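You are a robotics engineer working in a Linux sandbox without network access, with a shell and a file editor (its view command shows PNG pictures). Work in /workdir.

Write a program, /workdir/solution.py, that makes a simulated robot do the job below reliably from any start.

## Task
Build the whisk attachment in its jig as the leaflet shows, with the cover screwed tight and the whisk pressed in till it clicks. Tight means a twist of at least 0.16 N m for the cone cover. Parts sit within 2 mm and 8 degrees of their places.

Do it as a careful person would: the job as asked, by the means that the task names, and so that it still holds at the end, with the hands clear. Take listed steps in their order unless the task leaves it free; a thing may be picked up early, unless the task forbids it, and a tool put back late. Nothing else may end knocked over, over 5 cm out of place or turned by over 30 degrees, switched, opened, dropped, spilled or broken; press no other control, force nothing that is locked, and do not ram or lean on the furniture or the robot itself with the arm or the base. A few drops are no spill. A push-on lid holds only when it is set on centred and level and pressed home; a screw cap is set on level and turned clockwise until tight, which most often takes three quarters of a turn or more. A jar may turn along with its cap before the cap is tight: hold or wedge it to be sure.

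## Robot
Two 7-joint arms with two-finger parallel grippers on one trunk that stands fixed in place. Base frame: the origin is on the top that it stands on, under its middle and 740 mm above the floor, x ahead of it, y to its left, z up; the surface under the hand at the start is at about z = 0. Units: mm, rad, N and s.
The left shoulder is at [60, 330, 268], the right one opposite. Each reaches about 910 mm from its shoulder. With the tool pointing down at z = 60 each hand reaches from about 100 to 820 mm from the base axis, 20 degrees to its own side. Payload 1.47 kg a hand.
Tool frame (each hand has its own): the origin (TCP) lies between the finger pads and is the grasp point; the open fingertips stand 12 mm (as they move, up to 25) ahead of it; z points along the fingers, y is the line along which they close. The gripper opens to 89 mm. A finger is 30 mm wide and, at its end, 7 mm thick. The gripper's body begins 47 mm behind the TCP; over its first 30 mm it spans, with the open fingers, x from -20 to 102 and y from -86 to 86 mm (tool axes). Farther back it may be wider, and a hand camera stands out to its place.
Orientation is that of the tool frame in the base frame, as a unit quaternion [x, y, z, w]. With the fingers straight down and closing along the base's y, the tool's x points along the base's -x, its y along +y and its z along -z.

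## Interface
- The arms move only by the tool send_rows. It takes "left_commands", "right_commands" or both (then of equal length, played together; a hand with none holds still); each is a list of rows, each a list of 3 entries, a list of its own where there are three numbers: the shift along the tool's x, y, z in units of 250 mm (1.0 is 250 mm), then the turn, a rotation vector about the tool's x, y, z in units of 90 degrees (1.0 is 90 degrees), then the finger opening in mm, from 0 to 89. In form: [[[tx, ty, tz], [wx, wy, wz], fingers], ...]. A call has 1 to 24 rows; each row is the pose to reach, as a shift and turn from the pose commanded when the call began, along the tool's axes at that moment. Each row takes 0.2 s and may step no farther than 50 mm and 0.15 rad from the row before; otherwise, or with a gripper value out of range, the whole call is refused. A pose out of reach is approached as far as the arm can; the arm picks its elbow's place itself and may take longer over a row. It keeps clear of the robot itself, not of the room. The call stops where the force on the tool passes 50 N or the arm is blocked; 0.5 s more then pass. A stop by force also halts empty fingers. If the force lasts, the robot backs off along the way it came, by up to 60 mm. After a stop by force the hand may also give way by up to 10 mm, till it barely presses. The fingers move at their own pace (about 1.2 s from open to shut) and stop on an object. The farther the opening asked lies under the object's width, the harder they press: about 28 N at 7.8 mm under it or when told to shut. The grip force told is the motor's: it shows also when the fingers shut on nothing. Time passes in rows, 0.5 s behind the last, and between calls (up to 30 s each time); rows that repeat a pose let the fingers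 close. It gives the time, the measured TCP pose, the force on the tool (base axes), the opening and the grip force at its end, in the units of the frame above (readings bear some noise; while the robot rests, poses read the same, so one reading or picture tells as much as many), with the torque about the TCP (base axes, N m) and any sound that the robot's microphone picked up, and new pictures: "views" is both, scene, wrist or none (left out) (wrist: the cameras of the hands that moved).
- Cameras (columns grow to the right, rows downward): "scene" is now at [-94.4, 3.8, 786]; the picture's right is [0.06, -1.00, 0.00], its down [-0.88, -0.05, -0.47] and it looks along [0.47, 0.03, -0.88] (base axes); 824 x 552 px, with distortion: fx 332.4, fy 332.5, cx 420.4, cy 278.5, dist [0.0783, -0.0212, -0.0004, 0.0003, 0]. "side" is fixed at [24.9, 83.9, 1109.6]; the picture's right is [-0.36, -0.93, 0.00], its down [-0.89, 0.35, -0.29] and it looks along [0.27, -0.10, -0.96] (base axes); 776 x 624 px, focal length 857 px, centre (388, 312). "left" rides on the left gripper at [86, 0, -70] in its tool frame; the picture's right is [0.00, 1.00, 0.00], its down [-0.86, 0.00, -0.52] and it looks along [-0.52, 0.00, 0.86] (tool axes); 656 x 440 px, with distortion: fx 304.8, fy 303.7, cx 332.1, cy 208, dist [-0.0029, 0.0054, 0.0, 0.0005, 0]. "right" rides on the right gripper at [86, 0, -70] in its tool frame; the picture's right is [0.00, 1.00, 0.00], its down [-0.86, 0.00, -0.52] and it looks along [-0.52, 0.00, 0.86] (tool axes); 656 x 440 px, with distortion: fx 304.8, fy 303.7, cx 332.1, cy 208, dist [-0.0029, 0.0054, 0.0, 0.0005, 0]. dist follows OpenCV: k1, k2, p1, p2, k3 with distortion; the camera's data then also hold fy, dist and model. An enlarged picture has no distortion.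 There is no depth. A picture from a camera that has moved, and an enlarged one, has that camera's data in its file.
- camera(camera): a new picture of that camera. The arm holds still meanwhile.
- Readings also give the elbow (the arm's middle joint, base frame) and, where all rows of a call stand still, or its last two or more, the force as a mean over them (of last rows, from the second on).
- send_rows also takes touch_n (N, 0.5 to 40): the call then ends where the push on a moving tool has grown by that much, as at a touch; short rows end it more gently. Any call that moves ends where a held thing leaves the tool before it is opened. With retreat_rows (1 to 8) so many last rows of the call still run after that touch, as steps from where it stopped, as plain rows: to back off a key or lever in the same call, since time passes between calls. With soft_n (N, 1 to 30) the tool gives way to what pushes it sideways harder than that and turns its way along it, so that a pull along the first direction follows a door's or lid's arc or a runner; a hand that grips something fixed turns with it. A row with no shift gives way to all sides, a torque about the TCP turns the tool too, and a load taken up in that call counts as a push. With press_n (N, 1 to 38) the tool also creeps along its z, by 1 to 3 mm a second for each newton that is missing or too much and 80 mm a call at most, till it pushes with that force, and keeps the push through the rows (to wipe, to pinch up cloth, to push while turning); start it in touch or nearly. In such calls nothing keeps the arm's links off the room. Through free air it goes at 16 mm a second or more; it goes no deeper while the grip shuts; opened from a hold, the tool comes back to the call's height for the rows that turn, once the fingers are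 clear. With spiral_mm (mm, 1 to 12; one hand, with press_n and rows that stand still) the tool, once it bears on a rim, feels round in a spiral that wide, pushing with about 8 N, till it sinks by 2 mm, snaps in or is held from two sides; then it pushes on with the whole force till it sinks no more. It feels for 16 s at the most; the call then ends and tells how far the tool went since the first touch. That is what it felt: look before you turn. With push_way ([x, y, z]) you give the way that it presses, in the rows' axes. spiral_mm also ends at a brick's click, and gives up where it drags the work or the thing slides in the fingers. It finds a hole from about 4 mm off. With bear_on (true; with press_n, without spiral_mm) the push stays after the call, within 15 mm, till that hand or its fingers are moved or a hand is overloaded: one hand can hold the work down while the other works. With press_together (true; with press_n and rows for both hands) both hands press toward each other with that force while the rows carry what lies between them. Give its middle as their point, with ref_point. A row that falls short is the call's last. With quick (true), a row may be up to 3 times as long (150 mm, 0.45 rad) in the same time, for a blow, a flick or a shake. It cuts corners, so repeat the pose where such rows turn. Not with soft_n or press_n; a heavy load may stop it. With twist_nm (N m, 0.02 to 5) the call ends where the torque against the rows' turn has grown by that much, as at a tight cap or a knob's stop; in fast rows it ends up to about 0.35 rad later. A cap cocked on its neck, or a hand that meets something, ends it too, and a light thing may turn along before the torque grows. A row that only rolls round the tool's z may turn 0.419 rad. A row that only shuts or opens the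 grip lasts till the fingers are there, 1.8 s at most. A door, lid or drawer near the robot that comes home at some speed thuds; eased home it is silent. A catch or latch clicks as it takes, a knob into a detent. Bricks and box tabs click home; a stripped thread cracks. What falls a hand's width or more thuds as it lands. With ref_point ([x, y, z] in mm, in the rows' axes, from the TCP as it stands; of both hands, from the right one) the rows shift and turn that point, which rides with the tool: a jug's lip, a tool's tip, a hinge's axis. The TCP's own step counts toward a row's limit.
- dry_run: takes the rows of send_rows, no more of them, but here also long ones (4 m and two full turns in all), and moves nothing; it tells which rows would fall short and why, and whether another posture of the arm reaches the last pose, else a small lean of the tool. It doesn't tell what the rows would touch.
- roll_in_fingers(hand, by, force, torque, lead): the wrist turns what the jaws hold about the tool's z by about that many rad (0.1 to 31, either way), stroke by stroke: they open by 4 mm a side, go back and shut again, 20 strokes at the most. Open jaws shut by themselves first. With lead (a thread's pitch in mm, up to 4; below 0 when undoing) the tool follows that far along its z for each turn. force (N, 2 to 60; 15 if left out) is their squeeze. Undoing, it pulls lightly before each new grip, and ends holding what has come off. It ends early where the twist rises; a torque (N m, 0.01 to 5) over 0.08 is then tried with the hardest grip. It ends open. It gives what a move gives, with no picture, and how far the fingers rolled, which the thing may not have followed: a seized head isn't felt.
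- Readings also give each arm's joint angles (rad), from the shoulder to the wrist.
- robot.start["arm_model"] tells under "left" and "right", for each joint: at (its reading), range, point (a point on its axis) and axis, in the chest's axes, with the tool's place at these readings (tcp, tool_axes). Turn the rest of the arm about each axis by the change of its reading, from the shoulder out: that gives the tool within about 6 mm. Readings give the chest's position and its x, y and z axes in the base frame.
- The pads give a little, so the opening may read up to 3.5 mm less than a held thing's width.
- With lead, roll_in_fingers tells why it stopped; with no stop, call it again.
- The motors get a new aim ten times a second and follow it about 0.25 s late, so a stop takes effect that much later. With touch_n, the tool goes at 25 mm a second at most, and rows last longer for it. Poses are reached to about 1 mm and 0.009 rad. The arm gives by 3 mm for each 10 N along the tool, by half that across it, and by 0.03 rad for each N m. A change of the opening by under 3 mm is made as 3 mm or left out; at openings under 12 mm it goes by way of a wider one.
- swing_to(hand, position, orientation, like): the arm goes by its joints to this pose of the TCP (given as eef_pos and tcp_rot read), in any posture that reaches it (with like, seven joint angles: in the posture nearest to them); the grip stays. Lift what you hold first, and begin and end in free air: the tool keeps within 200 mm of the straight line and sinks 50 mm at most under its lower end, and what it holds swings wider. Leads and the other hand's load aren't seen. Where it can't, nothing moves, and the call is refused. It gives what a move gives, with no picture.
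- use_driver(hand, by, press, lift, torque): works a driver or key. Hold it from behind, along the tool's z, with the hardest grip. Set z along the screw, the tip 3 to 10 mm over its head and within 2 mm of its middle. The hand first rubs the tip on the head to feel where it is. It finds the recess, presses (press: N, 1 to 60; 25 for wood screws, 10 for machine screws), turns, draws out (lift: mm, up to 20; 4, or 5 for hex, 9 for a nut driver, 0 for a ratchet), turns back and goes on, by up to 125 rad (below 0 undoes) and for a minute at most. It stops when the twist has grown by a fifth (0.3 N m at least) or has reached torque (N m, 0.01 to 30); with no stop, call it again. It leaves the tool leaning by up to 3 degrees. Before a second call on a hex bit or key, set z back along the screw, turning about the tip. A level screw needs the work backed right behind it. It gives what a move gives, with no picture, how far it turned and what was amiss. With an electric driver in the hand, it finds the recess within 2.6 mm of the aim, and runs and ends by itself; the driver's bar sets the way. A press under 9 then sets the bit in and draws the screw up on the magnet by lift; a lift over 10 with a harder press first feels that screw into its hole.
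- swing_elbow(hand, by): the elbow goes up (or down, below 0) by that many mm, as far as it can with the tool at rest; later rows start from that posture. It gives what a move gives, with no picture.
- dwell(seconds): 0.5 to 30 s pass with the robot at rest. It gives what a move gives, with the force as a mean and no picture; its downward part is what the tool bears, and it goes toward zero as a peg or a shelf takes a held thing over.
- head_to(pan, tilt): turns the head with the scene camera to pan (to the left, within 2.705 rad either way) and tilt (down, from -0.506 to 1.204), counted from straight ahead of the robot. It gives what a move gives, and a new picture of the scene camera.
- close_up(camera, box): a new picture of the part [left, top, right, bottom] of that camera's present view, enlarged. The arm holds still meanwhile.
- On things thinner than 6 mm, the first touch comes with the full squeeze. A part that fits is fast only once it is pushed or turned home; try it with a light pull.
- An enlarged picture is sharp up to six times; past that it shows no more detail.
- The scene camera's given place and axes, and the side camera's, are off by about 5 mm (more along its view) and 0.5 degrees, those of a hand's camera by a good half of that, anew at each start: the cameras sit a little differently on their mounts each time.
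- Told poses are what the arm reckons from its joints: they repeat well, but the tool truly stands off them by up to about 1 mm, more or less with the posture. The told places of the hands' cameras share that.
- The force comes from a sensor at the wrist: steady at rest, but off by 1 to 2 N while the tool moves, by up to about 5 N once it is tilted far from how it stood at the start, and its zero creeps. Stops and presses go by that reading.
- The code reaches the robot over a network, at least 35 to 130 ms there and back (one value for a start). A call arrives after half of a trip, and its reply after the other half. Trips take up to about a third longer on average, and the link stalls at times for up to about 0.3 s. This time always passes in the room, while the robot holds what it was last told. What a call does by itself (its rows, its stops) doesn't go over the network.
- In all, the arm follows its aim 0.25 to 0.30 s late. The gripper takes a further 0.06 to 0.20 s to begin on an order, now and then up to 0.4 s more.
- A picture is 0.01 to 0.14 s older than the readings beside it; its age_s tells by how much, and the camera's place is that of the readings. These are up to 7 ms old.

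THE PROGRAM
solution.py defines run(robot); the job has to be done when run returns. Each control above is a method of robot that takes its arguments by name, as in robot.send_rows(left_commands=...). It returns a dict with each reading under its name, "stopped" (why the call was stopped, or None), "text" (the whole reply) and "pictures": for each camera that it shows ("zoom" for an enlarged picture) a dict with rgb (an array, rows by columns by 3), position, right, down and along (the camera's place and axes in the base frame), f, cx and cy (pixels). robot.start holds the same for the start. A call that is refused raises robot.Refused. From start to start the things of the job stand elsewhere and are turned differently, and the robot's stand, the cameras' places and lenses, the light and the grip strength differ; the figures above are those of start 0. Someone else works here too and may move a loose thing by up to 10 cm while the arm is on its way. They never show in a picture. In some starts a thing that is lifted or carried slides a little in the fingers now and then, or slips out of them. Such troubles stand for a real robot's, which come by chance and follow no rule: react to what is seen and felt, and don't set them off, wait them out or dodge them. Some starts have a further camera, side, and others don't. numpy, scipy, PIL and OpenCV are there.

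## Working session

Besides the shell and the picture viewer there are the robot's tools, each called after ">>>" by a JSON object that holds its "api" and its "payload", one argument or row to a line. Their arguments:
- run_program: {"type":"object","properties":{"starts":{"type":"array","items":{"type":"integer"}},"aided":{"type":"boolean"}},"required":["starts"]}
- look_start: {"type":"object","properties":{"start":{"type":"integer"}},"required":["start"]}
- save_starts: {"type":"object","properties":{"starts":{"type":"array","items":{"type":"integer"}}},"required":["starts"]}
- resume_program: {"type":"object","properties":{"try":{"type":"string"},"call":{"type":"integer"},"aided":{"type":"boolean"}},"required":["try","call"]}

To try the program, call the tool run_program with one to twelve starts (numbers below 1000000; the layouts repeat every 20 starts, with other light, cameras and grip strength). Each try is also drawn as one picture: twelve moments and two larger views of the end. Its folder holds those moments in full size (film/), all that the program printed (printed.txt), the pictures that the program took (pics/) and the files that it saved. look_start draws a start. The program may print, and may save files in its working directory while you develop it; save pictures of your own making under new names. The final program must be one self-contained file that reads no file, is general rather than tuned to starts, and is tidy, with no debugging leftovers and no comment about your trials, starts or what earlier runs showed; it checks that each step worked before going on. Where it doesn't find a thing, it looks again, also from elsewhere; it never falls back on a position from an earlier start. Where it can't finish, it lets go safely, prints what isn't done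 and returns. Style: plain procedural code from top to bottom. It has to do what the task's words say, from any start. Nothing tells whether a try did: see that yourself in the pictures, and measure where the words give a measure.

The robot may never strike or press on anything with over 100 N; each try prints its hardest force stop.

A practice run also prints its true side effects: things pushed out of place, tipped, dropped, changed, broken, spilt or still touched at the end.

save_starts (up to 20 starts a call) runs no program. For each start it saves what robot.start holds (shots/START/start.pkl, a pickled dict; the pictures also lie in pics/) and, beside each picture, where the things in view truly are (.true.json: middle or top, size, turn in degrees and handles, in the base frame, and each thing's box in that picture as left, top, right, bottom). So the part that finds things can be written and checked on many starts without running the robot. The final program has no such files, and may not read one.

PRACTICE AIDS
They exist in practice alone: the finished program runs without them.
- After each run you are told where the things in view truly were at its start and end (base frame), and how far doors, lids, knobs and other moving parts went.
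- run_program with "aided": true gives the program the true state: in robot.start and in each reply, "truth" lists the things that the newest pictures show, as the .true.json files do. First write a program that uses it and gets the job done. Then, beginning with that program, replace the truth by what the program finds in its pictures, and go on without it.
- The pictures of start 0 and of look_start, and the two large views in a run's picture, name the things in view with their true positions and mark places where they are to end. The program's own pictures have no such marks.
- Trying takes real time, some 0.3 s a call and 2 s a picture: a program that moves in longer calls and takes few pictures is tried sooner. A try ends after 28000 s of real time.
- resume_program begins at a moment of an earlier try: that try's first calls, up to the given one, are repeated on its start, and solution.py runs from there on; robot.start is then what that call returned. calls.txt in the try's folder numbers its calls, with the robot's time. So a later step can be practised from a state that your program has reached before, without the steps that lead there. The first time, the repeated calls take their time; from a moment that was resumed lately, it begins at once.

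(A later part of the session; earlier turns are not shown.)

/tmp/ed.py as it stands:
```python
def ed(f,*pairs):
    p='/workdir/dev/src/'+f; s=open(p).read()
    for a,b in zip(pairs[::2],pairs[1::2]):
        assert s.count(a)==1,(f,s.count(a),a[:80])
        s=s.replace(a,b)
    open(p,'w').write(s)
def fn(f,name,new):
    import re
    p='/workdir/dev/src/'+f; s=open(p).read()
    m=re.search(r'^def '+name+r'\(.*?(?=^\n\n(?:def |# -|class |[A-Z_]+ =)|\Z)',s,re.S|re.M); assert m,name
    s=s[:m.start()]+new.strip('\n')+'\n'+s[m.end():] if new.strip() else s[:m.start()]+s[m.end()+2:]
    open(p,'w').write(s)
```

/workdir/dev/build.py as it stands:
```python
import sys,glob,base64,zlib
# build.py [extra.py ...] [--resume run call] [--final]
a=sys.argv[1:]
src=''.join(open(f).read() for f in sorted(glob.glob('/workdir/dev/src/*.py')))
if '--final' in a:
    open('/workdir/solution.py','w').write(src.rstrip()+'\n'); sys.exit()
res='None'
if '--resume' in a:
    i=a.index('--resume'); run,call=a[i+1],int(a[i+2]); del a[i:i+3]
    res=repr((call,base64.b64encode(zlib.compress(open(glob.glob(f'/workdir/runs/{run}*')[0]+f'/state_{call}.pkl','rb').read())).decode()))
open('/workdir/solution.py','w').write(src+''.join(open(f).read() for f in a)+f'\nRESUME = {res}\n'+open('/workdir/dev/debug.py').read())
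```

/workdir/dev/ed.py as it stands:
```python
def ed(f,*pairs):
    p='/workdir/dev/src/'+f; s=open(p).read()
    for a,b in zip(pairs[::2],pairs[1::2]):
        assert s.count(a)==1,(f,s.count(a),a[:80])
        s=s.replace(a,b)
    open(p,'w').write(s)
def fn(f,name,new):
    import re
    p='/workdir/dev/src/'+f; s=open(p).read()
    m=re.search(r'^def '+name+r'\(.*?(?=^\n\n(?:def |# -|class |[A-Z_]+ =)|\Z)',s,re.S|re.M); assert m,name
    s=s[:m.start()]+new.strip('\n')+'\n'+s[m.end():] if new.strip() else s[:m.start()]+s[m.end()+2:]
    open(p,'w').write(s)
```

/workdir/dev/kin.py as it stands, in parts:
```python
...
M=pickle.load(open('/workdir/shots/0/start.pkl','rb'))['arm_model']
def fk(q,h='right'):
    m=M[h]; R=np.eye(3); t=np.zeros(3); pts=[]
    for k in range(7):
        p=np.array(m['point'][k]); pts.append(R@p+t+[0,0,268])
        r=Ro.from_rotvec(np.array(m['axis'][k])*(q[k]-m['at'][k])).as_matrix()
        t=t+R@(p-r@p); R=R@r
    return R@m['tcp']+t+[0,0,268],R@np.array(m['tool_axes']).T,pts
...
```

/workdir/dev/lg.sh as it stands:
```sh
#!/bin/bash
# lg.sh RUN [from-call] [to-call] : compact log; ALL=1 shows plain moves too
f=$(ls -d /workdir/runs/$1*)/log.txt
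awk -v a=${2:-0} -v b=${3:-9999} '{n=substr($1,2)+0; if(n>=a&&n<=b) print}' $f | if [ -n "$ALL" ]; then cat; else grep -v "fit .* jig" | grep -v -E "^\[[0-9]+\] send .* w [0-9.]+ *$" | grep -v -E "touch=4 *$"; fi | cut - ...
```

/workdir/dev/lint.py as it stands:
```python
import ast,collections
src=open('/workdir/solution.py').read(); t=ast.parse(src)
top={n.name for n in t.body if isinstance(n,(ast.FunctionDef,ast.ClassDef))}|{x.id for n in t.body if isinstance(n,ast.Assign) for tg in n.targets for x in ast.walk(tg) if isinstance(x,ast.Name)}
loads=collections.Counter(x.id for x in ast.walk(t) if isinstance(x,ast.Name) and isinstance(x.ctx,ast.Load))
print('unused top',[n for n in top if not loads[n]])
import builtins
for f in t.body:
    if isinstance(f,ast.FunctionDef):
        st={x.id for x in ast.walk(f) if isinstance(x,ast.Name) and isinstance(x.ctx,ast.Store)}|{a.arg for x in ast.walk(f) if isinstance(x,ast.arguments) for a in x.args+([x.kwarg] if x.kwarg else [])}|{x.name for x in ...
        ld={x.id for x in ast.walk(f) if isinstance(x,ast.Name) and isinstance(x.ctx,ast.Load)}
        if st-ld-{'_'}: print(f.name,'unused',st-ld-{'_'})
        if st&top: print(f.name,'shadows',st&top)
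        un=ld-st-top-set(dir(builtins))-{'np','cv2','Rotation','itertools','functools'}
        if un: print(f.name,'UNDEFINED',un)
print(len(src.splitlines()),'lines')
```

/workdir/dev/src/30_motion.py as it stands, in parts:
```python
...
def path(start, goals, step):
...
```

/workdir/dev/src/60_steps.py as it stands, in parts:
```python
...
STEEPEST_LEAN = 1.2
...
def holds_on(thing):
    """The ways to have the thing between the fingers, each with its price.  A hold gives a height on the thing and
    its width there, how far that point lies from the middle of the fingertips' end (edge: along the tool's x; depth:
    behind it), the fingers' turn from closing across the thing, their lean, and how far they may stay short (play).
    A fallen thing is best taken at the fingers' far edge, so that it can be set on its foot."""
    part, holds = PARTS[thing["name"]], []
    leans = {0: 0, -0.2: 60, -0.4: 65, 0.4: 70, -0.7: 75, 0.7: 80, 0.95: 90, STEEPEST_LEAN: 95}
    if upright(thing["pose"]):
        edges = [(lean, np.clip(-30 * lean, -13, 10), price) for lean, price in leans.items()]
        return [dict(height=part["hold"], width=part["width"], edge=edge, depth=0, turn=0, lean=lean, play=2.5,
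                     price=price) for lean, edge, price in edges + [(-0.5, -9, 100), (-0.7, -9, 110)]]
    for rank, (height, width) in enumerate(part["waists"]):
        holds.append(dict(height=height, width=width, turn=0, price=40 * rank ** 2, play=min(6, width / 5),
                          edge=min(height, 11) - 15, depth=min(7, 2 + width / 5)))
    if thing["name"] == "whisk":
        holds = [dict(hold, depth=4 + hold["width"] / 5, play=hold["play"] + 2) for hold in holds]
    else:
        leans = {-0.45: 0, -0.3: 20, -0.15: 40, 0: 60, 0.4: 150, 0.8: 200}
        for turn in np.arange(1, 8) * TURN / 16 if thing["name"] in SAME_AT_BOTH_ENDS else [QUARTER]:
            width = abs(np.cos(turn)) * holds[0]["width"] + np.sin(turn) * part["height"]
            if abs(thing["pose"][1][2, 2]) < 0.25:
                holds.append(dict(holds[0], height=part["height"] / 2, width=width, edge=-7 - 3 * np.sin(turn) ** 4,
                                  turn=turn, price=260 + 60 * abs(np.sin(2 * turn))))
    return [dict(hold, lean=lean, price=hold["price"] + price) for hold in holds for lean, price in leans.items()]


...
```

```bash
cd /workdir && cat dev/kin.py; sed -n 215,219p runs/048_start210/calls.txt | cut -c1-200; ALL=1 W=260 dev/lg.sh 048_start210 249 300; python -c "
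import cv2,glob
im=cv2.imread('runs/048_start210/wide0230.jpg'); cv2.imwrite('tmp/m.jpg',im[0:800,500:1700])"
```

```text
import pickle,numpy as np
from scipy.spatial.transform import Rotation as Ro
from scipy.optimize import least_squares
M=pickle.load(open('/workdir/shots/0/start.pkl','rb'))['arm_model']
def fk(q,h='right'):
    m=M[h]; R=np.eye(3); t=np.zeros(3); pts=[]
    for k in range(7):
        p=np.array(m['point'][k]); pts.append(R@p+t+[0,0,268])
        r=Ro.from_rotvec(np.array(m['axis'][k])*(q[k]-m['at'][k])).as_matrix()
        t=t+R@(p-r@p); R=R@r
    return R@m['tcp']+t+[0,0,268],R@np.array(m['tool_axes']).T,pts
def ik(pos,A,q1,q0,h='right'):
    def f(q):
        p,R,_=fk(np.r_[q1,q],h); return np.r_[p-pos,100*Ro.from_matrix(R@A.T).as_rotvec()]
    r=least_squares(f,q0[1:]); return np.r_[q1,r.x],r.cost
215 447.5 s close_up
216 448.6 s send_rows
217 449.8 s send_rows
218 455.0 s send_rows
219 458.4 s send_rows
[249] swin r 517.7 330.3 -460.1 319.8 y-74.7 l-0.1 F 0.0 -0.4 -0.7 T -0.01 q -0.4 -0.6 -0.0 2.3 -0.0 1.4 -2.3 g 0.0 w 28.5  hardest press of base, trunk or arm so far: 53 N | stops so far: 1
[249] NOTED 7s whisk 321 -92 T83; cover 293 190; ring gear 167 -2; spindle 213 219; bearing 358 -334; spacer 228 108; planet 383 -243; seal 351 357; planet 512 44 MISSING []
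[249] >> take planet
[250] dry every row is in reach
[251] send l 535.6 385.9 198.2 159.8 y175.4 l-0.1 F 0.1 -0.3 0.4 T -0.01 q -0.6 -0.5 0.9 2.5 0.5 1.0 -0.1 g 0.0 w 28.1  hardest press of base, trunk or arm so far: 53 N | stops so far: 1
[252] send l 539.5 500.2 43.3 61.7 y-176.1 l54.4 F -1.2 0.4 0.7 T -0.07 q -1.3 -1.0 2.2 2.4 0.7 -0.3 0.7 g 0.0 w 28.1  hardest press of base, trunk or arm so far: 53 N | stops so far: 1
[253]   srch 95 planet 512.5 44.2 0.0 y12.1 t0.0 s 1.99
[254] send l 540.6 499.0 43.0 51.5 y-176.6 l54.4 F -1.2 0.6 0.7 T -0.09 q -1.3 -1.0 2.2 2.4 0.7 -0.3 0.7 g 0.1 w 28.1  hardest press of base, trunk or arm so far: 53 N | stops so far: 1
[255] send l 542.2 500.3 43.8 31.1 y-176.2 l54.7 F -1.1 0.3 0.7 T -0.07 q -1.3 -1.0 2.3 2.4 0.7 -0.4 0.7 g 0.2 w 28.1 touch=4 hardest press of base, trunk or arm so far: 53 N | stops so far: 1
[256] send l 543.9 500.3 43.5 31.4 y-176.1 l54.8 F -0.7 -0.1 1.9 T -0.09 q -1.3 -1.0 2.3 2.4 0.7 -0.4 0.7 g 28.2 w 12.9  hardest press of base, trunk or arm so far: 53 N | stops so far: 1
[256] >> put_down left
[257] send l 545.3 500.1 43.5 54.3 y-176.1 l54.7 F -1.4 0.6 0.6 T -0.1 q -1.3 -1.0 2.2 2.4 0.7 -0.3 0.7 g 27.5 w 12.9  hardest press of base, trunk or arm so far: 53 N | stops so far: 1
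[258] dry every row is in reach
[260] DROPPED planet row 7 of 22 [356.0, 77.7, 57.9] w 0.0 None
[260] send l 549.5 356.0 77.7 57.9 y-173.8 l-0.1 F 0.4 -0.6 0.5 T -0.01 q -1.0 -0.3 1.8 2.5 0.6 0.6 0.4 g 22.1 w 0.0  hardest press of base, trunk or arm so far: 53 N | stops so far: 1
[260] TROUBLE the planet slipped out of the fingers
[260] MARK trouble
[260] >> survey
[261] send l 554.8 369.1 398.7 268.7 y96.8 l0.0 F 0.2 -0.7 0.8 T -0.01 q -0.5 -0.6 0.2 2.4 0.1 1.3 -1.8 g 22.8 w 0.0  hardest press of base, trunk or arm so far: 53 N | stops so far: 1
[262] send l 556.6 330.2 459.7 320.1 y74.6 l0.0 F 0.3 -0.6 0.7 T -0.01 q -0.5 -0.6 0.0 2.3 0.0 1.4 -2.3 g 22.9 w 0.0  hardest press of base, trunk or arm so far: 53 N | stops so far: 1
[263] swin l 558.9 330.2 459.7 319.7 y74.7 l0.2 F 0.3 -0.6 0.7 T -0.01 q 0.8 -1.0 -0.7 2.3 -0.6 1.7 -1.6 g 22.7 w 0.0  hardest press of base, trunk or arm so far: 53 N | stops so far: 1
[264] swin r 561.1 330.1 -459.6 319.8 y-74.5 l0.2 F -0.3 -0.5 -0.9 T -0.01 q 0.8 -1.0 -0.7 2.3 -0.6 1.7 -1.6 g 0.0 w 28.5  hardest press of base, trunk or arm so far: 53 N | stops so far: 1
[265] head r 562.1 329.8 -459.4 320.0 y-74.5 l0.1 F -0.3 -0.4 -1.0 T -0.01 q 0.8 -1.0 -0.7 2.3 -0.6 1.7 -1.6 g 0.0 w 28.5 pan=0.0 tilt=1.09 hardest press of base, trunk or arm so far: 53 N | stops so far: 1
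[272] swin l 566.3 329.6 459.8 319.3 y74.3 l-0.1 F 0.2 -0.7 0.6 T -0.01 q -0.4 -0.6 -0.0 2.3 -0.0 1.4 -2.3 g 23.2 w 0.0  hardest press of base, trunk or arm so far: 53 N | stops so far: 1
[273] swin r 568.5 330.3 -460.2 319.8 y-74.3 l0.1 F -0.4 -0.3 -0.6 T -0.01 q -0.4 -0.6 -0.0 2.3 -0.0 1.4 -2.3 g 0.1 w 28.5  hardest press of base, trunk or arm so far: 53 N | stops so far: 1
[273] NOTED 7s whisk 321 -92 T83; cover 293 190; ring gear 167 -2; spindle 213 219; planet 373 97; bearing 358 -334; spacer 228 108; seal 351 357; planet 383 -243 MISSING []
[273] >> take planet
[274] send l 583.3 374.6 96.6 60.3 y-0.5 l-0.1 F 0.3 -0.5 0.5 T -0.01 q 0.2 0.1 0.5 2.5 -0.1 0.6 -2.5 g 0.1 w 28.1  hardest press of base, trunk or arm so far: 53 N | stops so far: 1
[275] send l 584.5 373.5 97.6 59.2 y-0.5 l-0.1 F 0.3 -0.6 0.5 T -0.01 q 0.2 0.1 0.5 2.5 -0.1 0.5 -2.5 g 0.0 w 28.1  hardest press of base, trunk or arm so far: 53 N | stops so far: 1
[276]   srch 96 planet 373.1 96.4 -0.0 y47.4 t0.0 s 2.0
[277] send l 585.7 372.6 96.0 40.3 y-1.0 l-0.0 F 0.3 -0.5 0.5 T -0.01 q 0.2 0.1 0.5 2.5 -0.1 0.5 -2.4 g 0.2 w 28.1  hardest press of base, trunk or arm so far: 53 N | stops so far: 1
[278] send l 586.7 373.3 96.5 30.9 y-0.5 l0.3 F 0.2 -0.6 0.5 T -0.01 q 0.2 0.2 0.5 2.5 -0.2 0.5 -2.4 g 0.1 w 28.1 touch=4 hardest press of base, trunk or arm so far: 53 N | stops so far: 1
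[279] send l 588.5 373.2 96.5 30.9 y-0.5 l0.3 F 0.2 -0.7 0.4 T -0.01 q 0.2 0.2 0.5 2.5 -0.2 0.5 -2.4 g 27.6 w 12.9  hardest press of base, trunk or arm so far: 53 N | stops so far: 1
[279] >> line_up left 0
[280] send l 590.8 402.4 11.9 94.9 y5.0 l-0.1 F 0.2 -0.6 0.5 T -0.01 q 0.3 0.2 0.5 2.2 -0.2 0.7 -2.2 g 27.7 w 12.9  hardest press of base, trunk or arm so far: 53 N | stops so far: 1
[281]   fit 97 planet 402.6 11.7 64.2 y54.0 t0.5 s 0.95
[282]   fit 98 sun pinion 379.1 1.0 18.0 y18.6 t0.0 s 0.91
[282]   fit 99 carrier 379.7 0.1 29.3 y26.0 t0.1 s 0.91
[282]   fit 100 carrier 379.7 0.1 29.3 y26.0 t0.1 s 0.91
[283] send l 593.5 367.6 7.1 86.2 y4.0 l0.0 F 0.4 -0.5 0.6 T -0.01 q 0.3 0.2 0.5 2.3 -0.1 0.7 -2.2 g 28.6 w 12.9  hardest press of base, trunk or arm so far: 53 N | stops so far: 1
[284] send l 595.1 368.8 7.7 73.4 y3.6 l-0.0 F 0.2 -0.7 0.6 T -0.01 q 0.3 0.2 0.5 2.3 -0.2 0.7 -2.2 g 28.0 w 12.9 touch=7 hardest press of base, trunk or arm so far: 53 N | stops so far: 1
[285] send l 596.3 368.7 7.7 73.4 y3.6 l-0.0 F 0.2 -0.7 0.5 T -0.01 q 0.3 0.2 0.5 2.3 -0.2 0.7 -2.2 g 0.1 w 17.9  hardest press of base, trunk or arm so far: 53 N | stops so far: 1
[286] send l 597.1 369.6 8.2 80.9 y3.6 l-0.0 F 0.3 -0.7 0.5 T -0.01 q 0.3 0.2 0.5 2.3 -0.1 0.7 -2.2 g 0.1 w 17.9  hardest press of base, trunk or arm so far: 53 N | stops so far: 1
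[287] send l 598.2 369.4 8.3 81.0 y3.6 l-0.0 F 0.3 -0.6 0.4 T -0.01 q 0.3 0.2 0.5 2.3 -0.1 0.7 -2.2 g 0.0 w 22.8  hardest press of base, trunk or arm so far: 53 N | stops so far: 1
[288] send l 599.8 406.8 9.8 92.5 y3.6 l-0.0 F 0.2 -0.6 0.7 T -0.01 q 0.2 0.2 0.5 2.2 -0.2 0.7 -2.2 g 0.0 w 22.8  hardest press of base, trunk or arm so far: 53 N | stops so far: 1
[289]   fit 101 planet 369.1 7.4 36.7 y54.4 t0.1 s 0.93
[289] MARK 6 fitted
[289] >> take planet
[290] send l 605.7 329.8 460.3 319.5 y74.6 l0.2 F 0.4 -0.7 0.2 T -0.01 q -0.4 -0.6 -0.0 2.3 -0.0 1.4 -2.3 g 0.0 w 22.8  hardest press of base, trunk or arm so far: 53 N | stops so far: 1
[291] send r 610.0 384.0 -242.1 59.4 y-3.3 l-0.1 F -0.3 -0.5 -1.2 T -0.01 q 0.1 -0.1 0.2 2.7 0.0 0.5 -2.8 g 0.0 w 28.5  hardest press of base, trunk or arm so far: 53 N | stops so far: 1
[292]   srch 102 planet 382.8 -241.2 0.1 y10.0 t0.0 s 2.02
[293] send r 611.1 382.6 -241.8 39.5 y-2.3 l-0.1 F -0.3 -0.2 -0.8 T 0.0 q 0.1 -0.0 0.2 2.7 0.0 0.4 -2.8 g 0.2 w 28.5  hardest press of base, trunk or arm so far: 53 N | stops so far: 1
[294] send r 612.1 382.8 -241.3 30.6 y-2.7 l-0.1 F -0.6 -0.2 -0.8 T -0.01 q 0.1 -0.0 0.2 2.7 0.0 0.4 -2.8 g 0.0 w 28.5 touch=4 hardest press of base, trunk or arm so far: 53 N | stops so far: 1
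[295] send r 613.8 382.8 -241.5 30.5 y-2.7 l-0.1 F -0.5 -0.1 -0.8 T -0.01 q 0.1 -0.0 0.2 2.7 0.0 0.4 -2.8 g 27.7 w 12.9  hardest press of base, trunk or arm so far: 53 N | stops so far: 1
[295] >> line_up right 0
[296] send r 617.4 401.8 -39.1 94.7 y-49.2 l0.0 F -0.2 -0.4 -0.9 T -0.01 q 0.3 0.1 0.4 2.3 -0.1 0.7 -1.5 g 27.7 w 12.9  hardest press of base, trunk or arm so far: 53 N | stops so far: 1
[297]   fit 103 planet 401.8 -39.7 64.3 y-37.0 t0.6 s 0.92
[298]   fit 104 sun pinion 379.1 0.9 18.2 y18.6 t0.0 s 0.91
[298]   fit 105 carrier 379.2 0.1 29.1 y26.1 t0.0 s 0.85
[298]   fit 106 carrier 379.2 0.1 29.1 y26.1 t0.1 s 0.85
[299] send r 620.3 378.1 -13.0 85.9 y-52.1 l-0.2 F -0.4 -0.7 -0.7 T -0.01 q 0.4 0.2 0.4 2.3 -0.1 0.7 -1.4 g 27.8 w 12.9  hardest press of base, trunk or arm so far: 53 N | stops so far: 1
[300] send r 621.9 378.4 -12.0 72.7 y-52.2 l0.1 F -0.3 -0.5 -0.4 T -0.01 q 0.4 0.2 0.4 2.3 -0.1 0.7 -1.4 g 28.0 w 12.9 touch=7 hardest press of base, trunk or arm so far: 53 N | stops so far: 1
```

View /workdir/tmp/m.jpg

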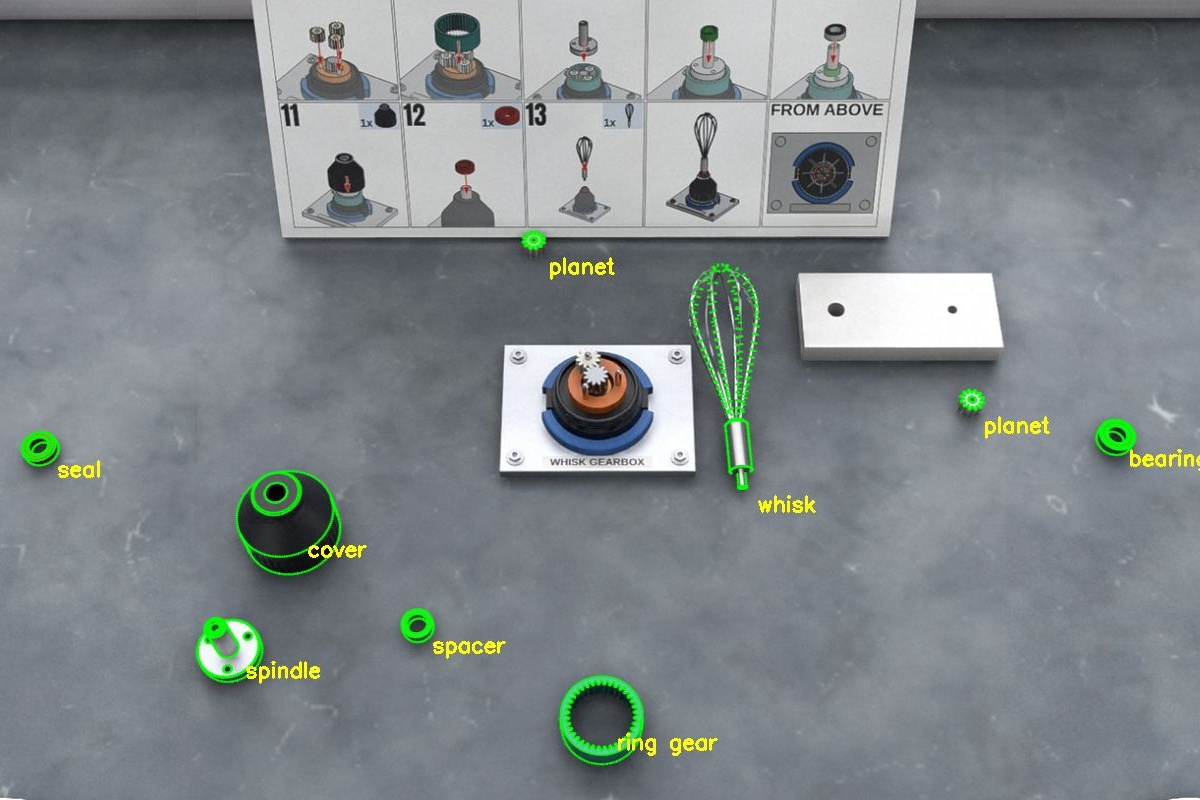

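```bash
cd /workdir && grep "NOTED\|DROPPED" runs/048_start210/log.txt | head -8 | cut -c1-400; ls -d runs/*start*{10,30,50,70,90} ; python - <<'E'
exec(open('dev/kin.py').read())
for h,q in (('left',[-1.4,-1.3,2.3,2.5,0.4,-0.9,1.0]),('right',[0.6,0.8,0.5,2.0,-1.9,1.4,2.6]),('left',[-1.3,-1.0,2.3,2.4,0.7,-0.4,0.7])):
    p,R,pts=fk(q,h); print(p.round(), [x.round().tolist() for x in pts])
print(M['left']['range'])
E
for d in runs/04[0-9]_start*; do awk -v d=$d '/>> take/{t=1;n=$0} />> (line_up|put_down|insert|survey)/{t=0} t&&/touch=4/{ if (match($0,/ l-?[0-9.]+ F/)) { l=substr($0,RSTART+2,RLENGTH-4)+0; if (l>15||l<-30) print d, n, $3,$5,$6,$7,$8,$9 } }' $d/log.txt; done
```

```text
[31] NOTED 13s whisk 321 -91 T83; cup 399 215; cover 293 190; ring gear 167 -2; carrier 206 -87; spindle 213 219; planet 332 108; sun pinion 272 -71; bearing 358 -334; bush 441 142; planet 383 -243; spacer 228 108; seal 351 357; planet 481 52 MISSING []
[52] NOTED 47s whisk 321 -92 T83; cover 293 190; ring gear 167 -2; carrier 206 -87; spindle 213 219; planet 332 108; sun pinion 272 -71; bearing 358 -334; bush 441 142; spacer 228 108; seal 351 357; planet 383 -243; planet 481 52; cup 453 211 MISSING []
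[59] DROPPED cup row 7 of 13 [427.4, -11.4, 69.8] w 0.0 None
[72] NOTED 40s whisk 321 -91 T83; cover 293 190; ring gear 167 -2; carrier 206 -87; spindle 213 219; planet 332 108; sun pinion 272 -71; bearing 358 -334; spacer 228 108; bush 442 142; seal 351 357; planet 383 -243; planet 512 44; cup 446 56 MISSING []
[145] NOTED 11s whisk 321 -91 T83; cover 293 190; ring gear 167 -2; spindle 213 219; carrier 206 -87; bush 258 25; planet 332 108; sun pinion 272 -71; bearing 358 -334; spacer 228 108; seal 351 357; planet 383 -243; planet 512 44 MISSING []
[230] NOTED 7s whisk 321 -92 T83; cover 293 190; ring gear 167 -2; spindle 213 219; bearing 358 -334; spacer 228 108; planet 383 -243; seal 351 357; planet 512 44 MISSING []
[249] NOTED 7s whisk 321 -92 T83; cover 293 190; ring gear 167 -2; spindle 213 219; bearing 358 -334; spacer 228 108; planet 383 -243; seal 351 357; planet 512 44 MISSING []
[260] DROPPED planet row 7 of 22 [356.0, 77.7, 57.9] w 0.0 None
runs/029_start30
runs/034_start150
runs/044_start170
runs/048_start210
[495.  54.  13.] [[60.0, 330.0, 268.0], [60.0, 330.0, 268.0], [12.0, 52.0, 346.0], [49.0, 36.0, 313.0], [275.0, 172.0, 80.0], [275.0, 172.0, 80.0], [361.0, 84.0, 74.0]]
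[495.  46.  24.] [[60.0, -330.0, 268.0], [60.0, -330.0, 268.0], [233.0, -211.0, 472.0], [246.0, -172.0, 439.0], [284.0, 53.0, 173.0], [284.0, 53.0, 173.0], [358.0, 75.0, 77.0]]
[487.  15.  34.] [[60.0, 330.0, 268.0], [60.0, 330.0, 268.0], [-6.0, 92.0, 426.0], [27.0, 64.0, 397.0], [251.0, 68.0, 127.0], [251.0, 68.0, 127.0], [364.0, 18.0, 120.0]]
[[-3.05433, 3.05433], [-2.02458, 2.05949], [-3.05433, 3.05433], [-0.05236, 3.15905], [-3.05433, 3.05433], [-1.65806, 3.10669], [-3.05433, 3.05433]]
runs/044_start163 [230] >> take bearing r 154.7 -254.2 24.3 y24.1 l69.0
runs/047_start203 [31] >> take whisk l 365.4 59.3 33.7 y179.7 l23.3
runs/047_start209 [260] >> take spacer r 351.0 -204.7 31.6 y170.1 l22.9
runs/047_start209 [428] >> take seal r 460.4 -212.3 34.2 y-45.0 l39.9
runs/047_start213 [33] >> take whisk r 467.6 -79.0 33.4 y165.2 l22.7
runs/048_start207 [500] >> take whisk r 338.8 -253.6 30.2 y93.8 l22.8
runs/048_start210 [211] >> take planet l 495.2 49.1 42.6 y166.1 l69.3
runs/048_start210 [230] >> take planet r 493.7 49.4 29.5 y166.1 l68.6
runs/048_start210 [249] >> take planet l 500.3 43.8 31.1 y-176.2 l54.7
runs/048_start211 [221] >> take planet l 334.7 -145.8 30.7 y61.7 l23.0
runs/048_start216 [139] >> take planet l 393.3 74.2 33.9 y178.2 l23.0
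runs/048_start216 [169] >> take planet l 172.4 242.8 31.1 y90.6 l-40.1
runs/048_start218 [406] >> take seal r 431.8 -120.0 29.6 y-78.6 l23.0ls: cannot access 'runs/*start*90': No such file or directory
```

```bash
cd /workdir && export OMP_NUM_THREADS=1 && cat > tmp/e.py <<'E'
import sys; sys.path.insert(0,'dev')
from ed import ed, fn
ed('60_steps.py','0.7: 80, 0.95: 90, STEEPEST_LEAN: 95}','0.7: 80, 0.95: 120, STEEPEST_LEAN: 220}')
E
python tmp/e.py; python dev/build.py --final && python dev/lint.py; (for l in 0 4 10; do python dev/mock.py $l | tail -2; done) & (for l in 3 7 13; do python dev/mock.py $l | tail -2; done); wait
```

```text
unused top ['run']
2040 lines
Done: the cover is tight and the whisk has clicked in.
    put bearing right [335.04, -324.38, 30.39, -1.64, -0.4]
Done: the cover is tight and the whisk has clicked in.
Done: the cover is tight and the whisk has clicked in.
    whisk right [346.56, -266.88, 27.15, -4.66, 0.0] 26 gap 2.3 room 98
Done: the cover is tight and the whisk has clicked in.
    whisk right [363.63, -85.66, 27.15, -3.09, 0.0] 26 gap 4.6 room 195
Done: the cover is tight and the whisk has clicked in.
    cover left [86.36, 117.24, 32.2, 0.12, 0.0] 11 gap 99.0 room 19
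Done: the cover is tight and the whisk has clicked in.
```

```bash
cd /workdir && cp -r dev/src dev/src_bak10 && python dev/build.py && tail -3 solution.py && ls -d runs/* | sed 's/.*start//' | sort -n | uniq | tr '\n' ' '
```

```text
    finally:
        pickle.dump(_rec, open('fits.pkl', 'wb'))
MOST_TROUBLES = 30
0 7 18 20 21 22 23 24 25 26 27 28 29 30 31 32 33 34 35 36 37 38 39 40 45 57 100 101 102 105 115 118 122 123 126 127 128 129 132 133 134 136 137 139 140 141 142 144 145 147 150 151 154 155 156 158 160 161 162 163 164 165 167 170 171 174 175 178 200 201 202 203 204 205 206 207 208 209 210 211 212 213 214 215 216 217 218 219 
```

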